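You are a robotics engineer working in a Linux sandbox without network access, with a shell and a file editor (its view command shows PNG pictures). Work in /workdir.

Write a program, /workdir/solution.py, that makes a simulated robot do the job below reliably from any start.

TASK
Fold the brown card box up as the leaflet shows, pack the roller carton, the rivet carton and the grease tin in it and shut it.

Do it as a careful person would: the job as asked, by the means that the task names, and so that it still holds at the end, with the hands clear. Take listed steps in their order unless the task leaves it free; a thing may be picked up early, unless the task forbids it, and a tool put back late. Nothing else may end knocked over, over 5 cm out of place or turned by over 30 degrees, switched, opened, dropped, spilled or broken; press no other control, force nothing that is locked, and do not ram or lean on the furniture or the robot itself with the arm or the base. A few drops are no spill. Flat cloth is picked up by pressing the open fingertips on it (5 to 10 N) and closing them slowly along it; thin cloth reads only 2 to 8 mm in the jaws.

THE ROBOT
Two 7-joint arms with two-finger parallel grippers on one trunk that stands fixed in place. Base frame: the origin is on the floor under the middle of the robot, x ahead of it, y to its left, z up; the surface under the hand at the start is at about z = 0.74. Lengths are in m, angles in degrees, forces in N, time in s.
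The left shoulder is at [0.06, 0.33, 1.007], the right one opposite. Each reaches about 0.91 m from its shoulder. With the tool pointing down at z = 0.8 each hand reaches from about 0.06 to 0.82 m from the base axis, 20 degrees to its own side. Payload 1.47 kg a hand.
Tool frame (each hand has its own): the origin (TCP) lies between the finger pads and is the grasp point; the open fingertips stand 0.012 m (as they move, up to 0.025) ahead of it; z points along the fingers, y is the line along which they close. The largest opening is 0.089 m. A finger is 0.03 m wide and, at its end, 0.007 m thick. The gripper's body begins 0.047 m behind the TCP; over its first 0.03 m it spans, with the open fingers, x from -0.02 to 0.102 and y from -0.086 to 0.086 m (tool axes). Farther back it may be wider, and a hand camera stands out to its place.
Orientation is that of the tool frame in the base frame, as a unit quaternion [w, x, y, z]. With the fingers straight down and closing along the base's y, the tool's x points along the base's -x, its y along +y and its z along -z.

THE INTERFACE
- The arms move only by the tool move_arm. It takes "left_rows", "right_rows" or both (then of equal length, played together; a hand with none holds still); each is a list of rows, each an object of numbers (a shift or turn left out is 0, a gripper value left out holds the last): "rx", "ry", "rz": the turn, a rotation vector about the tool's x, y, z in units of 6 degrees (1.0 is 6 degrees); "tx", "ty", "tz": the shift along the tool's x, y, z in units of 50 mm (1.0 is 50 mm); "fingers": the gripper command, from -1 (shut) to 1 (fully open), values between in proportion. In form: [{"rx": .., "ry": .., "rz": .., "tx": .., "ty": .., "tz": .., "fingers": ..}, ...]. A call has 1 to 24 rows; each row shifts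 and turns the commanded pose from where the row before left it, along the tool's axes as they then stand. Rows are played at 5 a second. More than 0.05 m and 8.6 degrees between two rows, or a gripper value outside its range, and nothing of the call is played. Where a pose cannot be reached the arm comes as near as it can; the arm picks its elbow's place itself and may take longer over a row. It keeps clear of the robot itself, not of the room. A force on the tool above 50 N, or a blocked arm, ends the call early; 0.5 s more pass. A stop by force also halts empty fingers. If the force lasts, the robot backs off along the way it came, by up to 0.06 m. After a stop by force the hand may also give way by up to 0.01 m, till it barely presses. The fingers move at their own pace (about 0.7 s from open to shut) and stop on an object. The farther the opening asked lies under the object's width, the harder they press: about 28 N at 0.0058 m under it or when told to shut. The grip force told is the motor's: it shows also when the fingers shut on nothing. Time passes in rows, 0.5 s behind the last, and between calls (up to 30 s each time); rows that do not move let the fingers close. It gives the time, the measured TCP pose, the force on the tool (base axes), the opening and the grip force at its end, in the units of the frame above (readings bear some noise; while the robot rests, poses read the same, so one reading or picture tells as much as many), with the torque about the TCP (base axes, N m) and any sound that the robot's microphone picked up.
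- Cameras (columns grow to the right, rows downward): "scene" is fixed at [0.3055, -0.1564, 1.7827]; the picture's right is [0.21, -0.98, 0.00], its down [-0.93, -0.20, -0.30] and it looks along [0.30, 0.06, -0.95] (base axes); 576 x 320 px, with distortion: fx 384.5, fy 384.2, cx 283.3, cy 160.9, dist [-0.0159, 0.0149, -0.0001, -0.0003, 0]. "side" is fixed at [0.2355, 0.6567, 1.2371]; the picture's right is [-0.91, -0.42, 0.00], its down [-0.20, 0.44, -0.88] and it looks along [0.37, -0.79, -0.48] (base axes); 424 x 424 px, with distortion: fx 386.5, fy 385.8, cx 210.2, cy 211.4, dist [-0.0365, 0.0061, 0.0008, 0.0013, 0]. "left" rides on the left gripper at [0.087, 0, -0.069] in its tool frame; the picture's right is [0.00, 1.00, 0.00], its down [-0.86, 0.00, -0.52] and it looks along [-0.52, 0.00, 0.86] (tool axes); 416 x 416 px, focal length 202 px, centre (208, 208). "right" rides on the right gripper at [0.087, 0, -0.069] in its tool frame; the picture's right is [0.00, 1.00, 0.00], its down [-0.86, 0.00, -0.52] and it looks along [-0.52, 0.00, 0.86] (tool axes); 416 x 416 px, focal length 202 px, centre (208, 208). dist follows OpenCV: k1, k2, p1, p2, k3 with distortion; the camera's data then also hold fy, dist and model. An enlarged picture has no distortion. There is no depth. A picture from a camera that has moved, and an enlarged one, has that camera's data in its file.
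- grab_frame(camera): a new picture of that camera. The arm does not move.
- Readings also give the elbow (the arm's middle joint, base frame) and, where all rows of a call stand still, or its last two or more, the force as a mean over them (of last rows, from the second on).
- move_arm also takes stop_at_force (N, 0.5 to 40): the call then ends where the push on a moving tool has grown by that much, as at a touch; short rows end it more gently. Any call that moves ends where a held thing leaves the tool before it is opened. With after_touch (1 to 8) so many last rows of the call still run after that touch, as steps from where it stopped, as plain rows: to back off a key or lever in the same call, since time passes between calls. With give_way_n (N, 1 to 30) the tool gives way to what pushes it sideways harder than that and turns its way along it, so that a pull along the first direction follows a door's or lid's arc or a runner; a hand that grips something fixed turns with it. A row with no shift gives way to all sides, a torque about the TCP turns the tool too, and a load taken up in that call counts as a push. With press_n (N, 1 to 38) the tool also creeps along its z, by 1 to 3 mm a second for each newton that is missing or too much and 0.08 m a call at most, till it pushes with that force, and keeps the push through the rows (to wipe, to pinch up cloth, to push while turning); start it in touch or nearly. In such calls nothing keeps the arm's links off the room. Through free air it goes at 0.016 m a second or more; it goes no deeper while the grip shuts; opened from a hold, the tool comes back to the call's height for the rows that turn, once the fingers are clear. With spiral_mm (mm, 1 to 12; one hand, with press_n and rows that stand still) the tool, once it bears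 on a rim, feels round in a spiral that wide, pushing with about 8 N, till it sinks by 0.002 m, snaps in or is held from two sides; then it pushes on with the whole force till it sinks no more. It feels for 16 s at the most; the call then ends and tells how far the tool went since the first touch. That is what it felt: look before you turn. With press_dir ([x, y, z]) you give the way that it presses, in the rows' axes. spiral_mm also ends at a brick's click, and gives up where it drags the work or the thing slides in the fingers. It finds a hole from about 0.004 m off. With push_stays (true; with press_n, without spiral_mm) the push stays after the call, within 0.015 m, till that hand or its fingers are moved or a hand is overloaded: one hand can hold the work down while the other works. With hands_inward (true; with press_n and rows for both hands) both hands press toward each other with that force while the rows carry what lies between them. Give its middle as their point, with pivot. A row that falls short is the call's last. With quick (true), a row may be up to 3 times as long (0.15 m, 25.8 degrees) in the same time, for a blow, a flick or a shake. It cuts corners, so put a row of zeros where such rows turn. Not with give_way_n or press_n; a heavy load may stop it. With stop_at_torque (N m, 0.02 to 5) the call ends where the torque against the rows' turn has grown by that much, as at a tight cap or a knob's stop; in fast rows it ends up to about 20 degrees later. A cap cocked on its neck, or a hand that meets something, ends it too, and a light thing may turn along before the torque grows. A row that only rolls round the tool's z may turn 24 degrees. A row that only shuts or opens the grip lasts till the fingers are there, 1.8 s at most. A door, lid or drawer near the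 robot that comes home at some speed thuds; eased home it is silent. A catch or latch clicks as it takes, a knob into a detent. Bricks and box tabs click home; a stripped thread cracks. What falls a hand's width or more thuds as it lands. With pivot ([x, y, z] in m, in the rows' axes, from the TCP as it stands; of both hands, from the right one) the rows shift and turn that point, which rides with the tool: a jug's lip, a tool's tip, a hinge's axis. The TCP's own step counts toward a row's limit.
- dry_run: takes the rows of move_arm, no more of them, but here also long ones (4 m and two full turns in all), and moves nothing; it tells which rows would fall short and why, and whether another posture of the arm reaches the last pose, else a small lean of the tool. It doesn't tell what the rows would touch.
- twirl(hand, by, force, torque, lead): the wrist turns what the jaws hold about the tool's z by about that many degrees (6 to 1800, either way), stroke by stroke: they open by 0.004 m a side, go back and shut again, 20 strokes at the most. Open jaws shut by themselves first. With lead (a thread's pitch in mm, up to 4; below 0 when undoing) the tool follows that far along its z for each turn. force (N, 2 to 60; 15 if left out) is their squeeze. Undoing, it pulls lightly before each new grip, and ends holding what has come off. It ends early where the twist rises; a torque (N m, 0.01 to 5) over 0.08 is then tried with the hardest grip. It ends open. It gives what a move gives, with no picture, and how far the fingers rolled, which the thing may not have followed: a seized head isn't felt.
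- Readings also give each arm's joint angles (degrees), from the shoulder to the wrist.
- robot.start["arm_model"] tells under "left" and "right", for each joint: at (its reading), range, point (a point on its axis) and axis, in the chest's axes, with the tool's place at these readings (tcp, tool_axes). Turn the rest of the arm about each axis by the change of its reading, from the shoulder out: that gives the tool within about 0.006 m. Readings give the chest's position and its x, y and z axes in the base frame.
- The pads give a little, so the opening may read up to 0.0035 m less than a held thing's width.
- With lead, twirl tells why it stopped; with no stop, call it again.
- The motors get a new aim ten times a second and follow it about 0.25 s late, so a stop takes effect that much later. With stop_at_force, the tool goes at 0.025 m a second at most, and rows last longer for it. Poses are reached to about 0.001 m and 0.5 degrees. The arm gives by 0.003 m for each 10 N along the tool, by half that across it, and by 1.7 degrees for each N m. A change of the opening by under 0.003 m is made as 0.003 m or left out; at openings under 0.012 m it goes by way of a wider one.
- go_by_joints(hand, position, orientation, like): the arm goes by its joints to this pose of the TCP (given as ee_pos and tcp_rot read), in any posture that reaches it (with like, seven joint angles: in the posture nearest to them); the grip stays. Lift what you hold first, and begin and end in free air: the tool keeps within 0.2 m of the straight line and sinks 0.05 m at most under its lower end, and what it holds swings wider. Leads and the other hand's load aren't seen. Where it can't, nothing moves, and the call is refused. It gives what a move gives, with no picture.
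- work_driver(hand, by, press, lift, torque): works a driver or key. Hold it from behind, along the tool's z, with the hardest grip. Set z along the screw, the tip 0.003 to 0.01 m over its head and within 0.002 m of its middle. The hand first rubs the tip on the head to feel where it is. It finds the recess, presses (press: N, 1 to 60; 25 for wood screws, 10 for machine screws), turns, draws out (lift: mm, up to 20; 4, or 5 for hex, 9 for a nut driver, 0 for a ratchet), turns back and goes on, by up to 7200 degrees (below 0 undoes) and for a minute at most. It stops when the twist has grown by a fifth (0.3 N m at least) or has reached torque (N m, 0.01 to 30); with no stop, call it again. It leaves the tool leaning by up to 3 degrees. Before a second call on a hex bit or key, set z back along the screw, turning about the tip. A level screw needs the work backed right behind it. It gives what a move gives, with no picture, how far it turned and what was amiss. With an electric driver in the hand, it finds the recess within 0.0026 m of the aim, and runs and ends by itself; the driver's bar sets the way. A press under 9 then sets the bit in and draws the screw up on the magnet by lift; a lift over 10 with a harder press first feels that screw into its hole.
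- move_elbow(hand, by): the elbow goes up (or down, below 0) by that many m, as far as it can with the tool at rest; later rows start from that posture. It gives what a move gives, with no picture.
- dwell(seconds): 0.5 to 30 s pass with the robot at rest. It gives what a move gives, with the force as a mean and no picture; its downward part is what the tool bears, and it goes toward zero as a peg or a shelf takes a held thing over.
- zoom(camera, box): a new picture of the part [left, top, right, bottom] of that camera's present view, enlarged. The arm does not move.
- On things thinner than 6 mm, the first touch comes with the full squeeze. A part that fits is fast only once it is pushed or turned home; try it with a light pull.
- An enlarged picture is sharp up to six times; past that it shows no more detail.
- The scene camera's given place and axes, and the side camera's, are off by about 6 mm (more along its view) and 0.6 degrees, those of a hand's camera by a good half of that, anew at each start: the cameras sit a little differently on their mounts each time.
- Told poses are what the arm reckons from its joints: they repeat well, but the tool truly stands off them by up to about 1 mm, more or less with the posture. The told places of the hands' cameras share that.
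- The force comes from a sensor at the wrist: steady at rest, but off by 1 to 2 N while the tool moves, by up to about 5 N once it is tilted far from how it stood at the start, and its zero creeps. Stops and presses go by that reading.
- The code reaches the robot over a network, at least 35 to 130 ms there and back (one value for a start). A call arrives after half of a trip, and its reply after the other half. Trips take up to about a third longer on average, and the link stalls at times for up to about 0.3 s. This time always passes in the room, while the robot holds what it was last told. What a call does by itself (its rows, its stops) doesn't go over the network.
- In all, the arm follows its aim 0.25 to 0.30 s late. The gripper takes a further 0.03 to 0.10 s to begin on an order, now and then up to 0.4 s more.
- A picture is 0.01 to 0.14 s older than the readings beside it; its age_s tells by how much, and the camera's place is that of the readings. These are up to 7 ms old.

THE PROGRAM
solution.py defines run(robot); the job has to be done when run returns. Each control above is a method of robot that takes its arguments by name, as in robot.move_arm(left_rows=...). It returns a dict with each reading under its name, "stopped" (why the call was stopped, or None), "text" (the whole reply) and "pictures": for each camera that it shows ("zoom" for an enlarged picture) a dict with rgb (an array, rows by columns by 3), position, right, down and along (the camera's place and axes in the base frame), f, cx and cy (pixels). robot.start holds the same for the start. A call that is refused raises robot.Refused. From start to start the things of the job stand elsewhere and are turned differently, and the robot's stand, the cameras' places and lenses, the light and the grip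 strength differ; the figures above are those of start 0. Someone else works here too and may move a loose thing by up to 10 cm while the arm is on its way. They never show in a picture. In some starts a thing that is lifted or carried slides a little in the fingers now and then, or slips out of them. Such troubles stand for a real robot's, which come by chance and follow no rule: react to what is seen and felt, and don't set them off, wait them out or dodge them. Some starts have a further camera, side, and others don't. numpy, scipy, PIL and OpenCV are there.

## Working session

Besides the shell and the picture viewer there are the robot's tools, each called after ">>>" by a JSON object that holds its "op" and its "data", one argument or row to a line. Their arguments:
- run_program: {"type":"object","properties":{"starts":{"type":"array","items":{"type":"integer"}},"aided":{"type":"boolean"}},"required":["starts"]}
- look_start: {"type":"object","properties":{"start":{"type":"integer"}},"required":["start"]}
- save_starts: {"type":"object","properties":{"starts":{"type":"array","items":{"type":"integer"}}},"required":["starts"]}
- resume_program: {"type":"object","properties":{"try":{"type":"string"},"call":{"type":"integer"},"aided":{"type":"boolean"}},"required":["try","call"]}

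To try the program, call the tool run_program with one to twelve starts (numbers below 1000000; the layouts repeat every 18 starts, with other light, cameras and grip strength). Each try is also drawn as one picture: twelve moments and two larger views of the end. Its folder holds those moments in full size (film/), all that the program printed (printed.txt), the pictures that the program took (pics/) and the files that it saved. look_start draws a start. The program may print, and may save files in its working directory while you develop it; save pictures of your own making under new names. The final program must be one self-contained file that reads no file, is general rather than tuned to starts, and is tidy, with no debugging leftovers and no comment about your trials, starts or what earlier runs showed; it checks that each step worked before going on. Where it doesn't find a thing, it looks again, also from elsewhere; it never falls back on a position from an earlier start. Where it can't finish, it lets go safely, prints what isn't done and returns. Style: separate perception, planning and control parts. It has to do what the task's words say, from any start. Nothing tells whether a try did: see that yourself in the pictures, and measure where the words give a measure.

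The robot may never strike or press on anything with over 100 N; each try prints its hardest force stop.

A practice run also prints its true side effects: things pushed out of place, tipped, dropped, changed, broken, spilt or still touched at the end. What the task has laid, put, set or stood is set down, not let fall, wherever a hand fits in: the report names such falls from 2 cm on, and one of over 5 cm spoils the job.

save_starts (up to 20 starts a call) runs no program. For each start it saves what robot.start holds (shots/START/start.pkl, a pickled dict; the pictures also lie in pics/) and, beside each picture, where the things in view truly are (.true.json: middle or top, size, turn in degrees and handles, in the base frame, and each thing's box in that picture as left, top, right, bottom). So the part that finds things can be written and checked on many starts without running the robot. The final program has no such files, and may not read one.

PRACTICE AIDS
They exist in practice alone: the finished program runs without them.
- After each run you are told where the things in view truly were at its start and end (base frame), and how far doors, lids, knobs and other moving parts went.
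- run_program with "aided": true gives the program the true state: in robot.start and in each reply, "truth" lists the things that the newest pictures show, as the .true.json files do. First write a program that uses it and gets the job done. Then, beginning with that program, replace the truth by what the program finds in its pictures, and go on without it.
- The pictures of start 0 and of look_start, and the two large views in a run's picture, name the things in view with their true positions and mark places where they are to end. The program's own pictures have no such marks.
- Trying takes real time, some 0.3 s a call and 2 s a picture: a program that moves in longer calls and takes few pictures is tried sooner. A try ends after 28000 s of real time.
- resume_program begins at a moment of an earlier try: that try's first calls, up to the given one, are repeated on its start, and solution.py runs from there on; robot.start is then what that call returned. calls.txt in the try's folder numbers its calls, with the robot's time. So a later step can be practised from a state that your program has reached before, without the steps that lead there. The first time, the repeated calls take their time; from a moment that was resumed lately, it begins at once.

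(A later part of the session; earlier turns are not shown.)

View /workdir/runs/063_start246/film.png

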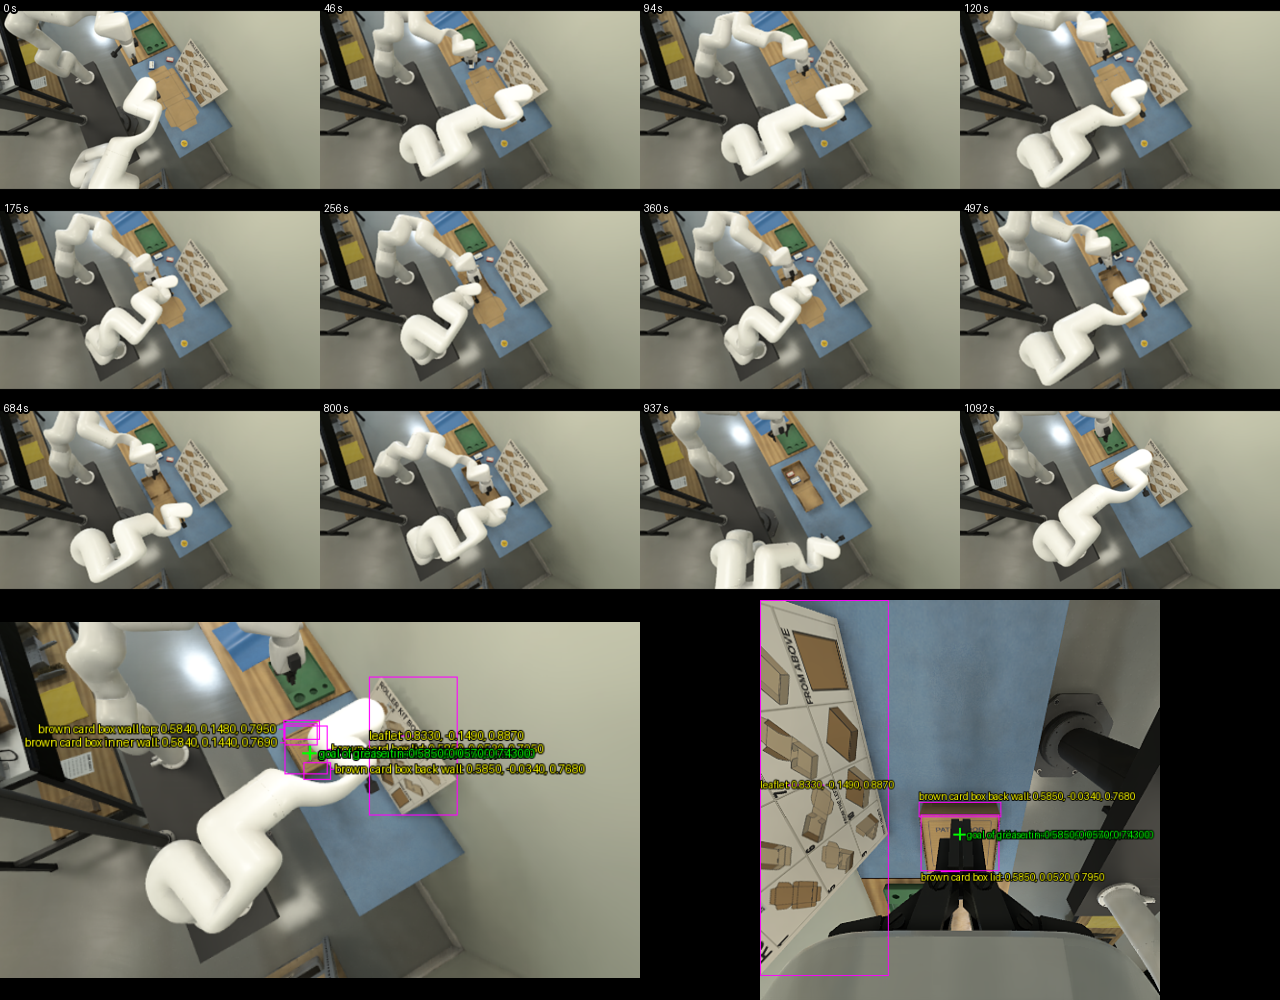

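```bash
cd /workdir; sed -n 420,860p solution.py
```

```text
    for yaw in np.arange(0, 1 if item.round else 180, 2 * step):
        x, y, _ = np.moveaxis(Frame(0, 0, yaw).local(offsets), -1, 0)
        inner = item.within(x, y, *size)
        ring = item.within(x, y, *np.add(size, 9)) & ~inner
        score = correlate(patch, inner / inner.sum()) ** 2 * correlate(rim, ring / ring.sum()) / least
        if score.max() > best[0]:
            best = score.max(), Frame(*tops[np.unravel_index(score.argmax(), score.shape)][:2], yaw, centre[2])
    return best


def find_item(views, item, centre, reach, known=False):
    """The item's frame if it is seen within reach of the centre, else None.

    If that is where it was known to lie, a fainter match counts there.
    """
    def merit(match):
        score, frame = match
        return score * (1.5 if known and frame and np.hypot(frame.x - centre[0], frame.y - centre[1]) < 6 else 1)

    matches = [(0, None)]
    for view in views:
        for look in item.looks:
            score, frame = match_item(view, item, look, centre, reach, 3.0)
            if score > 0.5:
                matches.append(match_item(view, item, look, frame.origin, 5, 1.0))
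    best = max(matches, key=merit)
    return best[1] if merit(best) >= 1 else None


def fills_place(view, item, frame):
    """Whether the place of the item's top shows something that is neither table nor card, as it does under glare."""
    pixels = view.project(frame.world(0.6 * item.rim + item.height * Z))
    return np.mean(view.sample('thing', pixels)) > 0.7


def find_fallen(views, item, near, table, box, others):
    """The axes and middle of an item that lies any way up near a place, by its silhouette. None if it is not there."""
    def evidence(view, points):
        pixels = view.project(points.reshape(-1, 3))
        eye, rays = view.rays(pixels)
        gain = 2 * view.sample('thing', pixels) - view.sample('lit', pixels)
        gain *= table.slack(eye - rays * eye[2] / np.minimum(rays[:, 2:], -0.1)) > 0
        for other, frame in others:
            gain *= np.isinf(other.ranges(frame.axes, frame.origin, eye, rays))
        return eye, rays, gain, box.ranges(eye, rays)

    def placed(values):
        """From the middle's x and y, the height of the lowest point, and three angles."""
        axes = Rot.from_euler('ZXZ', values[3:], degrees=True).as_matrix()
        return axes, values[:3] + np.ptp(item.vertices @ axes[2]) / 2 * Z

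    def gains(values):
        axes, middle = placed(values)
        origin = middle - item.height / 2 * axes[:, 2]
        return np.concatenate([gain[item.ranges(axes, origin, eye, rays) < card] for eye, rays, gain, card in sights])

    points = grid(vec(near.x, near.y, 20), 150, 150, 5)
    rough = sum(evidence(view, points)[2].clip(-0.3) for view in views).reshape(points.shape[:2])
    x, y, _ = centre = points[np.unravel_index(ndimage.gaussian_filter(rough, 3).argmax(), rough.shape)]
    sights = [evidence(view, grid(centre, 80, 80, 3)) for view in views]
    bounds = [(x - 30, x + 30), (y - 30, y + 30), (0, 58), (0, 360), (0, 90), (0, 180)]
    best = differential_evolution(lambda values: values[2] - gains(values).sum(), bounds, popsize=15, maxiter=100,
                                  tol=0.002, polish=False, seed=0).x
    found = gains(best)
    return placed(best) if found.sum() > 100 + 0.3 * abs(found).sum() else None


class Table:
    """The blue top on which the box lies: its front edge, its ends, and how far back it is free."""

    STEP = 4.0

    def __init__(self, views, box):
        floor = grid(box.origin, 500, 800, self.STEP)
        blue = np.max([view.sample('blue', view.project(floor)) for view in views], 0) > 0.6
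        under = box.covers(box.origin + 1e5 * Z, (floor - box.origin - 1e5 * Z).reshape(-1, 3)).reshape(blue.shape)
        parts, _ = ndimage.label(ndimage.binary_opening(blue, iterations=2))
        beside = parts[ndimage.binary_dilation(under, iterations=6)]
        top = np.isin(parts, beside[beside > 0])
        columns = np.flatnonzero(top.sum(0) > 6)
        if len(columns) < 50:
            raise Trouble('the table is not in view')
        xs, self.ys = floor[:, 0, 0], floor[0, columns, 1]
        self.front = np.percentile(xs[top[:, columns].argmax(0)], 15) - self.STEP / 2
        self.depths = ndimage.median_filter(xs[::-1][(top | under)[::-1, columns].argmax(0)], 9)
        self.right, self.left = self.ys[0], self.ys[-1]
        self.open_to = np.percentile(self.depths, 25) - 85

    def back(self, y):
        """The x at which something tall (the leaflet, the wall) begins."""
        return np.interp(y, self.ys[8:-8], self.depths[8:-8])

    def slack(self, points):
        """How far each point lies within the free top."""
        x, y = points[..., 0], points[..., 1]
        return np.min([x - self.front, self.back(y) - x, y - self.right, self.left - y], 0)

    def gate(self, frame):
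        """The frame, drawn toward the robot till a hand can turn and cross the table there."""
        return Frame(min(frame.x, self.open_to), frame.y, frame.yaw)


# ---------------------------------------------------------------------------------------------------------------------
# Planning: poses of the hands
# ---------------------------------------------------------------------------------------------------------------------

HANDS = ('left', 'right')
SIGN = {'left': 1, 'right': -1}
OTHER = {'left': 'right', 'right': 'left'}
SHOULDERS = {hand: vec(60, 330 * SIGN[hand], 267) for hand in HANDS}
NEAREST, FARTHEST = 270, 685
MID_REACH = SHOULDERS['left'][0] + (NEAREST + FARTHEST) / 2
WRIST = 270
OPEN = 88.9
FINGERTIPS = np.array([(a * x, b * y, z) for x, y, z in ((12.5, 6, 0), (15.5, 6, -4), (8, 12.5, -10))
                       for a in (1, -1) for b in (1, -1)])


def heading(direction):
    return np.degrees(np.arctan2(direction[1], direction[0]))


def nearer_hand(frame):
    return 'left' if frame.y > 0 else 'right'


def leant(R, way, lean):
    return Rot.from_rotvec(np.cross(Z, way) * np.radians(lean)) * R


def tool(camera, way=X, lean=0):
    """Fingers down, the camera on the side given, the wrist leaning the way given."""
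    return leant(Rot.from_matrix(np.array([camera, np.cross(camera, Z), -Z]).T), way, lean)


def aslant(hand, lean):
    """Camera and wrist toward the hand's own side, which leaves room for the other hand."""
    return tool(SIGN[hand] * Y, SIGN[hand] * Y, lean)


def eased(hand, frame, tip, R):
    """The orientation, leant toward the shoulder where the arm would else be overstretched."""
    back = frame.local(SHOULDERS[hand]) - (tip - WRIST * R.apply(Z))
    excess = max(0, np.linalg.norm(back) - FARTHEST)
    return leant(R, unit(back * [1, 1, 0]), min(30, np.degrees(excess / WRIST)))


def tip_ahead(width):
    """How far the fingertips stand ahead of the TCP."""
    return np.sqrt(55 ** 2 - (35.465 - (OPEN - width) / 2) ** 2) - 29.9


def lowest(R):
    return R.apply(FINGERTIPS)[:, 2].min()


def pose_in(frame, tip, R, width=0.0, across=0.0):
    """The pose that puts the fingertips (or the point so far across from their middle) at a place in the frame."""
    return frame.world(np.asarray(tip, float) - R.apply([0, across, tip_ahead(width)])), yawed(frame.yaw) * R, width


def spoke(out, angle):
    """The direction of a panel that lay along out and is folded up by the angle."""
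    return out * cosd(angle) + Z * sind(angle)


def behind(root, out, angle, length, R, depth, clear=0, fingers=FINGERTIPS):
    """Where the fingertips go to bear on the outer face of a raised panel, reaching so deep past its edge."""
    shape, along, outside = R.apply(fingers), np.cross(out, Z), spoke(out, angle - 90)
    edge = root + Panel.HALF * outside + length * spoke(out, angle)
    up = unit(np.cross(along, np.cross(R.apply(-Z), along)))
    if up @ outside < 0:
        flank = unit(out - up * (out @ up))
        tip = edge - up * (depth + (shape @ up).min()) - flank * (shape @ flank).min()
    else:
        tip = edge - depth * spoke(out, angle) - shape[np.argmin(shape @ outside)]
        tip -= along * ((tip - root) @ along)
    tip += out * clear
    tip[2] = max(tip[2], 2 - shape[:, 2].min())
    return tip


def lid_pose(box, angle, clear=0):
    """The right finger behind the lid, as that swings up with the back wall (to 90) and then down on the box (180)."""
    R = aslant('right', np.interp(angle, [25, 80], [25, 12]))
    root, length = (vec(0, -91.7, 1.5), 225.8) if angle < 90 else (vec(0, -91.7, 54.4), 172.9)
    return pose_in(box, behind(root, -Y, angle, length, R, np.interp(angle, [110, 150], [25, 60]), clear), R)


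# ---------------------------------------------------------------------------------------------------------------------
# Planning: where the box has to lie, and how things are carried
# ---------------------------------------------------------------------------------------------------------------------

# Half the size of the room inside the walls, and of what the lid's wings and flap leave of it.
WALLS, TUCKS = vec(86, 86), vec(73, 76)


def on_table(*points):
    return np.array([(x, y, 0) for x, y in points], float)


def block(xs, ys, zs=(-99, 99)):
    return np.array([(min(values), max(values)) for values in (xs, ys, zs)], float).T


def clearance(points, blocks):
    """How far the points stay off the blocks."""
    low, high = np.moveaxis(np.asarray(blocks), 1, 0)
    return np.maximum(low - points[..., None, :], points[..., None, :] - high).max(-1).min((-1, -2))


def reach_slack(table, hand, wrists):
    """By how much the wrists stay within the arm's reach and short of the shelves at the table's right end."""
    distance = np.linalg.norm((wrists - SHOULDERS[hand])[..., :2], axis=-1)
    return np.min([distance - NEAREST, FARTHEST - distance, wrists[..., 1] - table.right + 30], 0).min(-1)


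class Needs:
    """What a step asks of the box's place. All points are given in the box's frame.

    left, right: where the wrists go; room: what has to be free of items; spots: what has to be over the free table;
    edge: a point of the card's near edge, which has to lie well on the table or well over its edge.
    """

    def __init__(self, left, right, room, spots=(), edge=None):
        self.wrists = {'left': on_table(*left), 'right': on_table(*right)}
        self.room, self.edge = [room], edge
        self.spots = on_table((-50, 90), (-50, -250), *spots)

    def slack(self, table, frame):
        slacks = [reach_slack(table, hand, frame.world(self.wrists[hand])) for hand in HANDS]
        slacks.append(table.slack(frame.world(self.spots)).min(-1))
        if self.edge:
            inside = frame.world(on_table(self.edge))[..., 0, 0] - table.front
            slacks.append(np.maximum(inside - 20, -10 - inside))
        return np.min(slacks, 0)


def footprint(box):
    return [block(*box.corners(name).T[:2]) for name in PANELS]


def leeway(box, goal, needs, rim):
    """How far an item's rim stays off the box on its way to the goal, and off the room that is needed there."""
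    blocks = footprint(box)
    margin = np.minimum(4, clearance(box.local(rim), blocks) - 5)
    on_the_way = [clearance(box.towards(goal, share).local(rim), blocks) - margin for share in (0.25, 0.5, 0.75, 1)]
    return np.min([clearance(goal.local(rim), needs.room), *on_the_way], 0)


def plan_place(table, box, items, coming):
    """Where the box should lie for the first of the coming needs, and for as many more as can be.

    Gives that frame (None if the box lies well) and the names of the items that are in the way.
    """
    rims = {name: frame.world(ITEMS[name].rim) for name, frame in items.items() if not packed(box, name, frame)}
    if abs(box.yaw) < 12 and coming[0].slack(table, box) >= 0 and all(
            clearance(box.local(rim), coming[0].room) >= 0 for rim in rims.values()):
        return None, []
    x, y = np.mgrid[table.front + 50:table.front + 220:4, table.right + 330:table.left - 90:6].reshape(2, -1, 1)
    goals = Frame(x, y)
    slacks = np.array([needs.slack(table, goals) for needs in coming])
    leeways = {name: leeway(box, goals, coming[0], rim) for name, rim in rims.items()}
    merit = 40 * np.minimum(slacks[0], 6) + slacks[:3].min(0).clip(0, 20) - 0.1 * box.distance(goals)[:, 0]
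    fitting = slacks > 6
    for name, free in leeways.items():
        merit += np.where(free < 4, -120, np.minimum(free, 15))
        fitting &= (free < 4) | np.array([clearance(goals.local(rims[name]), needs.room) > 4 for needs in coming])
    merit += 25 * np.cumprod(fitting, 0).sum(0)
    best = merit.argmax()
    return Frame(x[best, 0], y[best, 0]), [name for name, free in leeways.items() if free[best] < 4]


def packed(box, name, frame, limits=WALLS):
    """Whether the item lies within the walls, or within the limits given."""
    return bool(np.all(abs(box.local(frame.world(ITEMS[name].rim))[:, :2]) < limits))


def hand_blocks(opening):
    """Blocks round the fingers, knuckles, body and camera, in the tool's axes from the middle of the fingertips."""
    half = opening / 2
    return [block((-16, 16), (-half - 13, half + 13), (-42, 0)), block((-16, 16), (-half - 24, half + 24), (-55, -42)),
            block((-20, 20), (-half - 41, half + 41), (-100, -55)), block((-37, 37), (-51, 51), (-260, -66)),
            block((37, 110), (-30, 30), (-130, -86))]


class Grip:
    """How a hand takes an item: the frame is the item's, turned so that the camera is on its X side."""

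    def __init__(self, hand, frame, span, lean, play=18):
        self.hand, self.frame, self.span, self.R = hand, frame, span, tool(X, -X, lean)
        self.opening, self.tip = min(span + play, OPEN), (4 - lowest(self.R)) * Z

    def pose(self, frame, height):
        return pose_in(frame, self.tip + height * Z, self.R, self.span)[:2] + (None,)

    def reach(self, table, frame):
        return reach_slack(table, self.hand, frame.world([self.tip - WRIST * self.R.apply(Z)]))

    def slack(self, table, frame, obstacles):
        room = clearance(self.R.inv().apply(frame.local(obstacles) - self.tip), hand_blocks(self.opening))
        return min(room, self.reach(table, frame))


def obstacles_for(name, table, box, items):
    """Points on the box, on the other items and on what stands at the back of the table."""
    rims = [frame.world(ITEMS[other].rim + ITEMS[other].height * Z) for other, frame in items.items() if other != name]
    ys = table.ys[::3]
    backdrop = [np.c_[table.back(ys) + 0.25 * z + deeper, ys, np.full(len(ys), z)]
                for z in range(0, 240, 30) for deeper in range(0, 150, 30)]
    return np.vstack([box.marks(), *rims, *backdrop])


def plan_grip(name, table, box, items, lengthwise=False):
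    """The grip with the most room, across the item's width or, if allowed, its length. Gives it and its slack."""
    item, frame = ITEMS[name], items[name]
    obstacles = obstacles_for(name, table, box, items) - frame.z * Z
    berth, best = Frame(*box.world(item.berth)[:2], box.yaw), (-np.inf, None, None)
    for turn in range(0, 360, 15 if item.round else 90 if lengthwise else 180):
        turned = Frame(frame.x, frame.y, wrap(frame.yaw + turn))
        span = item.length if turn % 180 else item.width
        for hand, lean, play in product(HANDS, (0, 8, 16, 24), (18, 10)) if abs(turned.yaw) < 120 else ():
            grip = Grip(hand, turned, span, lean, play)
            slack = grip.slack(table, turned, obstacles)
            merit = (min(slack, 15) + 2 * min(slack, 3) + 0.6 * play - 0.15 * lean - 0.02 * abs(turned.yaw)
                     - 0.15 * (span - item.width) + 0.02 * SIGN[hand] * (frame.y - box.y)
                     + 0.3 * min(grip.reach(table, berth), 0))
            best = max(best, (merit, grip, slack), key=lambda choice: choice[0])
    return best[1:]


def plan_aside(name, grip, table, box, items, goal, needs):
    """A free place for the item, off the box's way to its goal and easy to reach. Gives the grip's frame there."""
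    item, obstacles = ITEMS[name], obstacles_for(name, table, box, items)
    x, y = np.mgrid[table.front + 40:table.front + 400:10, table.right + 30:table.left:10].reshape(2, -1, 1)
    rims = Frame(x, y).world(item.rim)
    free = np.minimum(leeway(box, goal, needs, rims), clearance(box.local(rims), footprint(box)))
    way = items[name].distance(Frame(x, y))[:, 0]
    merit = np.minimum(table.slack(rims).min(-1), 15) + np.minimum(free, 30) - 0.03 * way
    next_grip = Grip(grip.hand, None, item.width, 0)
    for index in np.argsort(-merit):
        place = Frame(x[index, 0], y[index, 0])
        turned = Frame(place.x, place.y, 0 if grip.span == item.width else 90 * SIGN[grip.hand])
        if (free[index] > 6 and table.slack(rims[index]).min() > 0
                and clearance(place.local(obstacles), [block((-55, 55), (-40, 40))]) > 0
                and min(grip.slack(table, turned, obstacles), next_grip.slack(table, place, obstacles)) > 10):
            return turned
    raise Trouble(f'there is no free place for the {name}')


def plan_berth(name, grip, table, box, items):
    """The item's berth in the box or, if something lies there, a free place near it. Gives the grip's frame there."""
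    item, obstacles = ITEMS[name], obstacles_for(name, table, box, items)
    others = np.vstack([(0, 0, 999)] + [frame.world(ITEMS[other].rim * share) for other, frame in items.items()
                                        if other != name for share in (0.5, 1)])
    room = [block((-item.length / 2, item.length / 2), (-item.width / 2, item.width / 2)),
            block((-16, 16), (-item.width / 2 - 13, item.width / 2 + 13))]

    def merit(frame):
        shift = np.linalg.norm(box.local(frame.origin) - item.berth)
        return min(grip.slack(table, frame, obstacles), 0) - 0.5 * shift

    frames = [Frame(x, y, box.yaw) for x, y, _ in box.world(grid(item.berth, 100, 100, 5).reshape(-1, 3))]
    free = [frame for frame in frames
            if packed(box, name, frame, TUCKS - 3) and clearance(frame.local(others), room) > 2]
    if not free:
        raise Trouble(f'there is no room in the box for the {name}')
    return max(free, key=merit)


def plan_entry(box, start):
    """Where an item goes over the wall: away from the corners, out of which it could not be taken again."""
    return Frame(*box.world((0, 135, 0) if box.local(start.origin)[1] > 0 else (30, -135, 0))[:2], box.yaw)


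def plan_topple(name, axes, middle, table, box, items):
    """The path of a fingertip that tips a standing or leaning item over by its top edge, to where there is room."""
    item, obstacles = ITEMS[name], obstacles_for(name, table, box, items)

    def room(normal):
        landing = Frame(*(middle + 45 * normal)[:2], heading(normal))
        free = clearance(landing.local(obstacles), [block((-35, 35), (-25, 25))])
        return min(free, table.slack(landing.origin) - 35, 20) + 100 * normal[2]

    normal = max(axes[:, 2], -axes[:, 2], key=room)
    way, rim = unit(normal * (1, 1, 0)), item.corners[:, :2] @ axes[:, :2].T + middle
    top = rim[rim[:, 2] > rim[:, 2].max() - 6].mean(0) + item.height / 2 * normal
    run, height = np.ptp(rim @ way), np.ptp(rim[:, 2])
    return [top, top + (run + 0.3 * height) * way - 2 * Z, top + (run + 0.65 * height) * way - 0.22 * height * Z]


# ---------------------------------------------------------------------------------------------------------------------
# Control: the arms
# ---------------------------------------------------------------------------------------------------------------------

class Chain:
    """The joints of one arm, to ask for a posture with the elbow up and the wrist unflipped."""

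    def __init__(self, start, hand):
        model, self.sign = start['arm_model'][hand], SIGN[hand]
        chest, place = np.array(start['chest axes']).T, np.array(start['chest position'])
        self.at, self.range = np.array(model['at']), np.array(model['range'])
        self.axes, self.points = np.array(model['axis']) @ chest.T, in_mm(np.array(model['point']) @ chest.T + place)
        self.tcp, self.tool = in_mm(chest @ model['tcp'] + place), chest @ np.array(model['tool_axes']).T

    def forward(self, joints):
        p, R = self.tcp, self.tool
        turns = Rot.from_rotvec(self.axes * np.radians(joints - self.at)[:, None]).as_matrix()
        for turn, point in zip(turns[::-1], self.points[::-1]):
            p, R = point + turn @ (p - point), turn @ R
        return p, Rot.from_matrix(R)

    def posture(self, p, R):
        def miss(joints):
            q, Q = self.forward(joints)
            return np.r_[q - p, np.degrees((Q * R.inv()).as_rotvec()) * 4, joints[2] * 0.03, joints[4] * 0.02]

        azimuth, yaw = heading(p - self.points[0]), heading(R.apply(X))
        low, high = self.range[:, 0] + 6, self.range[:, 1] - 6
        seed = vec(-self.sign * azimuth, 30, 0, 110, 0, 40, wrap(self.sign * (yaw - azimuth)))
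        return least_squares(miss, np.clip(seed, low + 1, high - 1), bounds=(low, high), max_nfev=40).x


class Arms:
    """Moves the arms through poses: (place of the TCP, its orientation, the opening or None to keep it)."""

    def __init__(self, robot):
        self.robot, self.reading, self.aim = robot, robot.start, {}
        self.chains = {hand: Chain(robot.start, hand) for hand in HANDS}
        self.zero = {hand: np.zeros(3) for hand in HANDS}
        self.error = {hand: np.zeros(3) for hand in HANDS}
        for hand in HANDS:
            self.sync(hand)

    def pose(self, hand):
        w, x, y, z = self.reading[hand + '_tcp_rot']
        return in_mm(self.reading[hand + '_ee_pos']) + self.error[hand], Rot.from_quat([x, y, z, w])

    def sync(self, hand):
        """Takes the hand's present pose as its aim: true after a stop, and at rest in free air."""
        self.aim[hand] = self.pose(hand)
```

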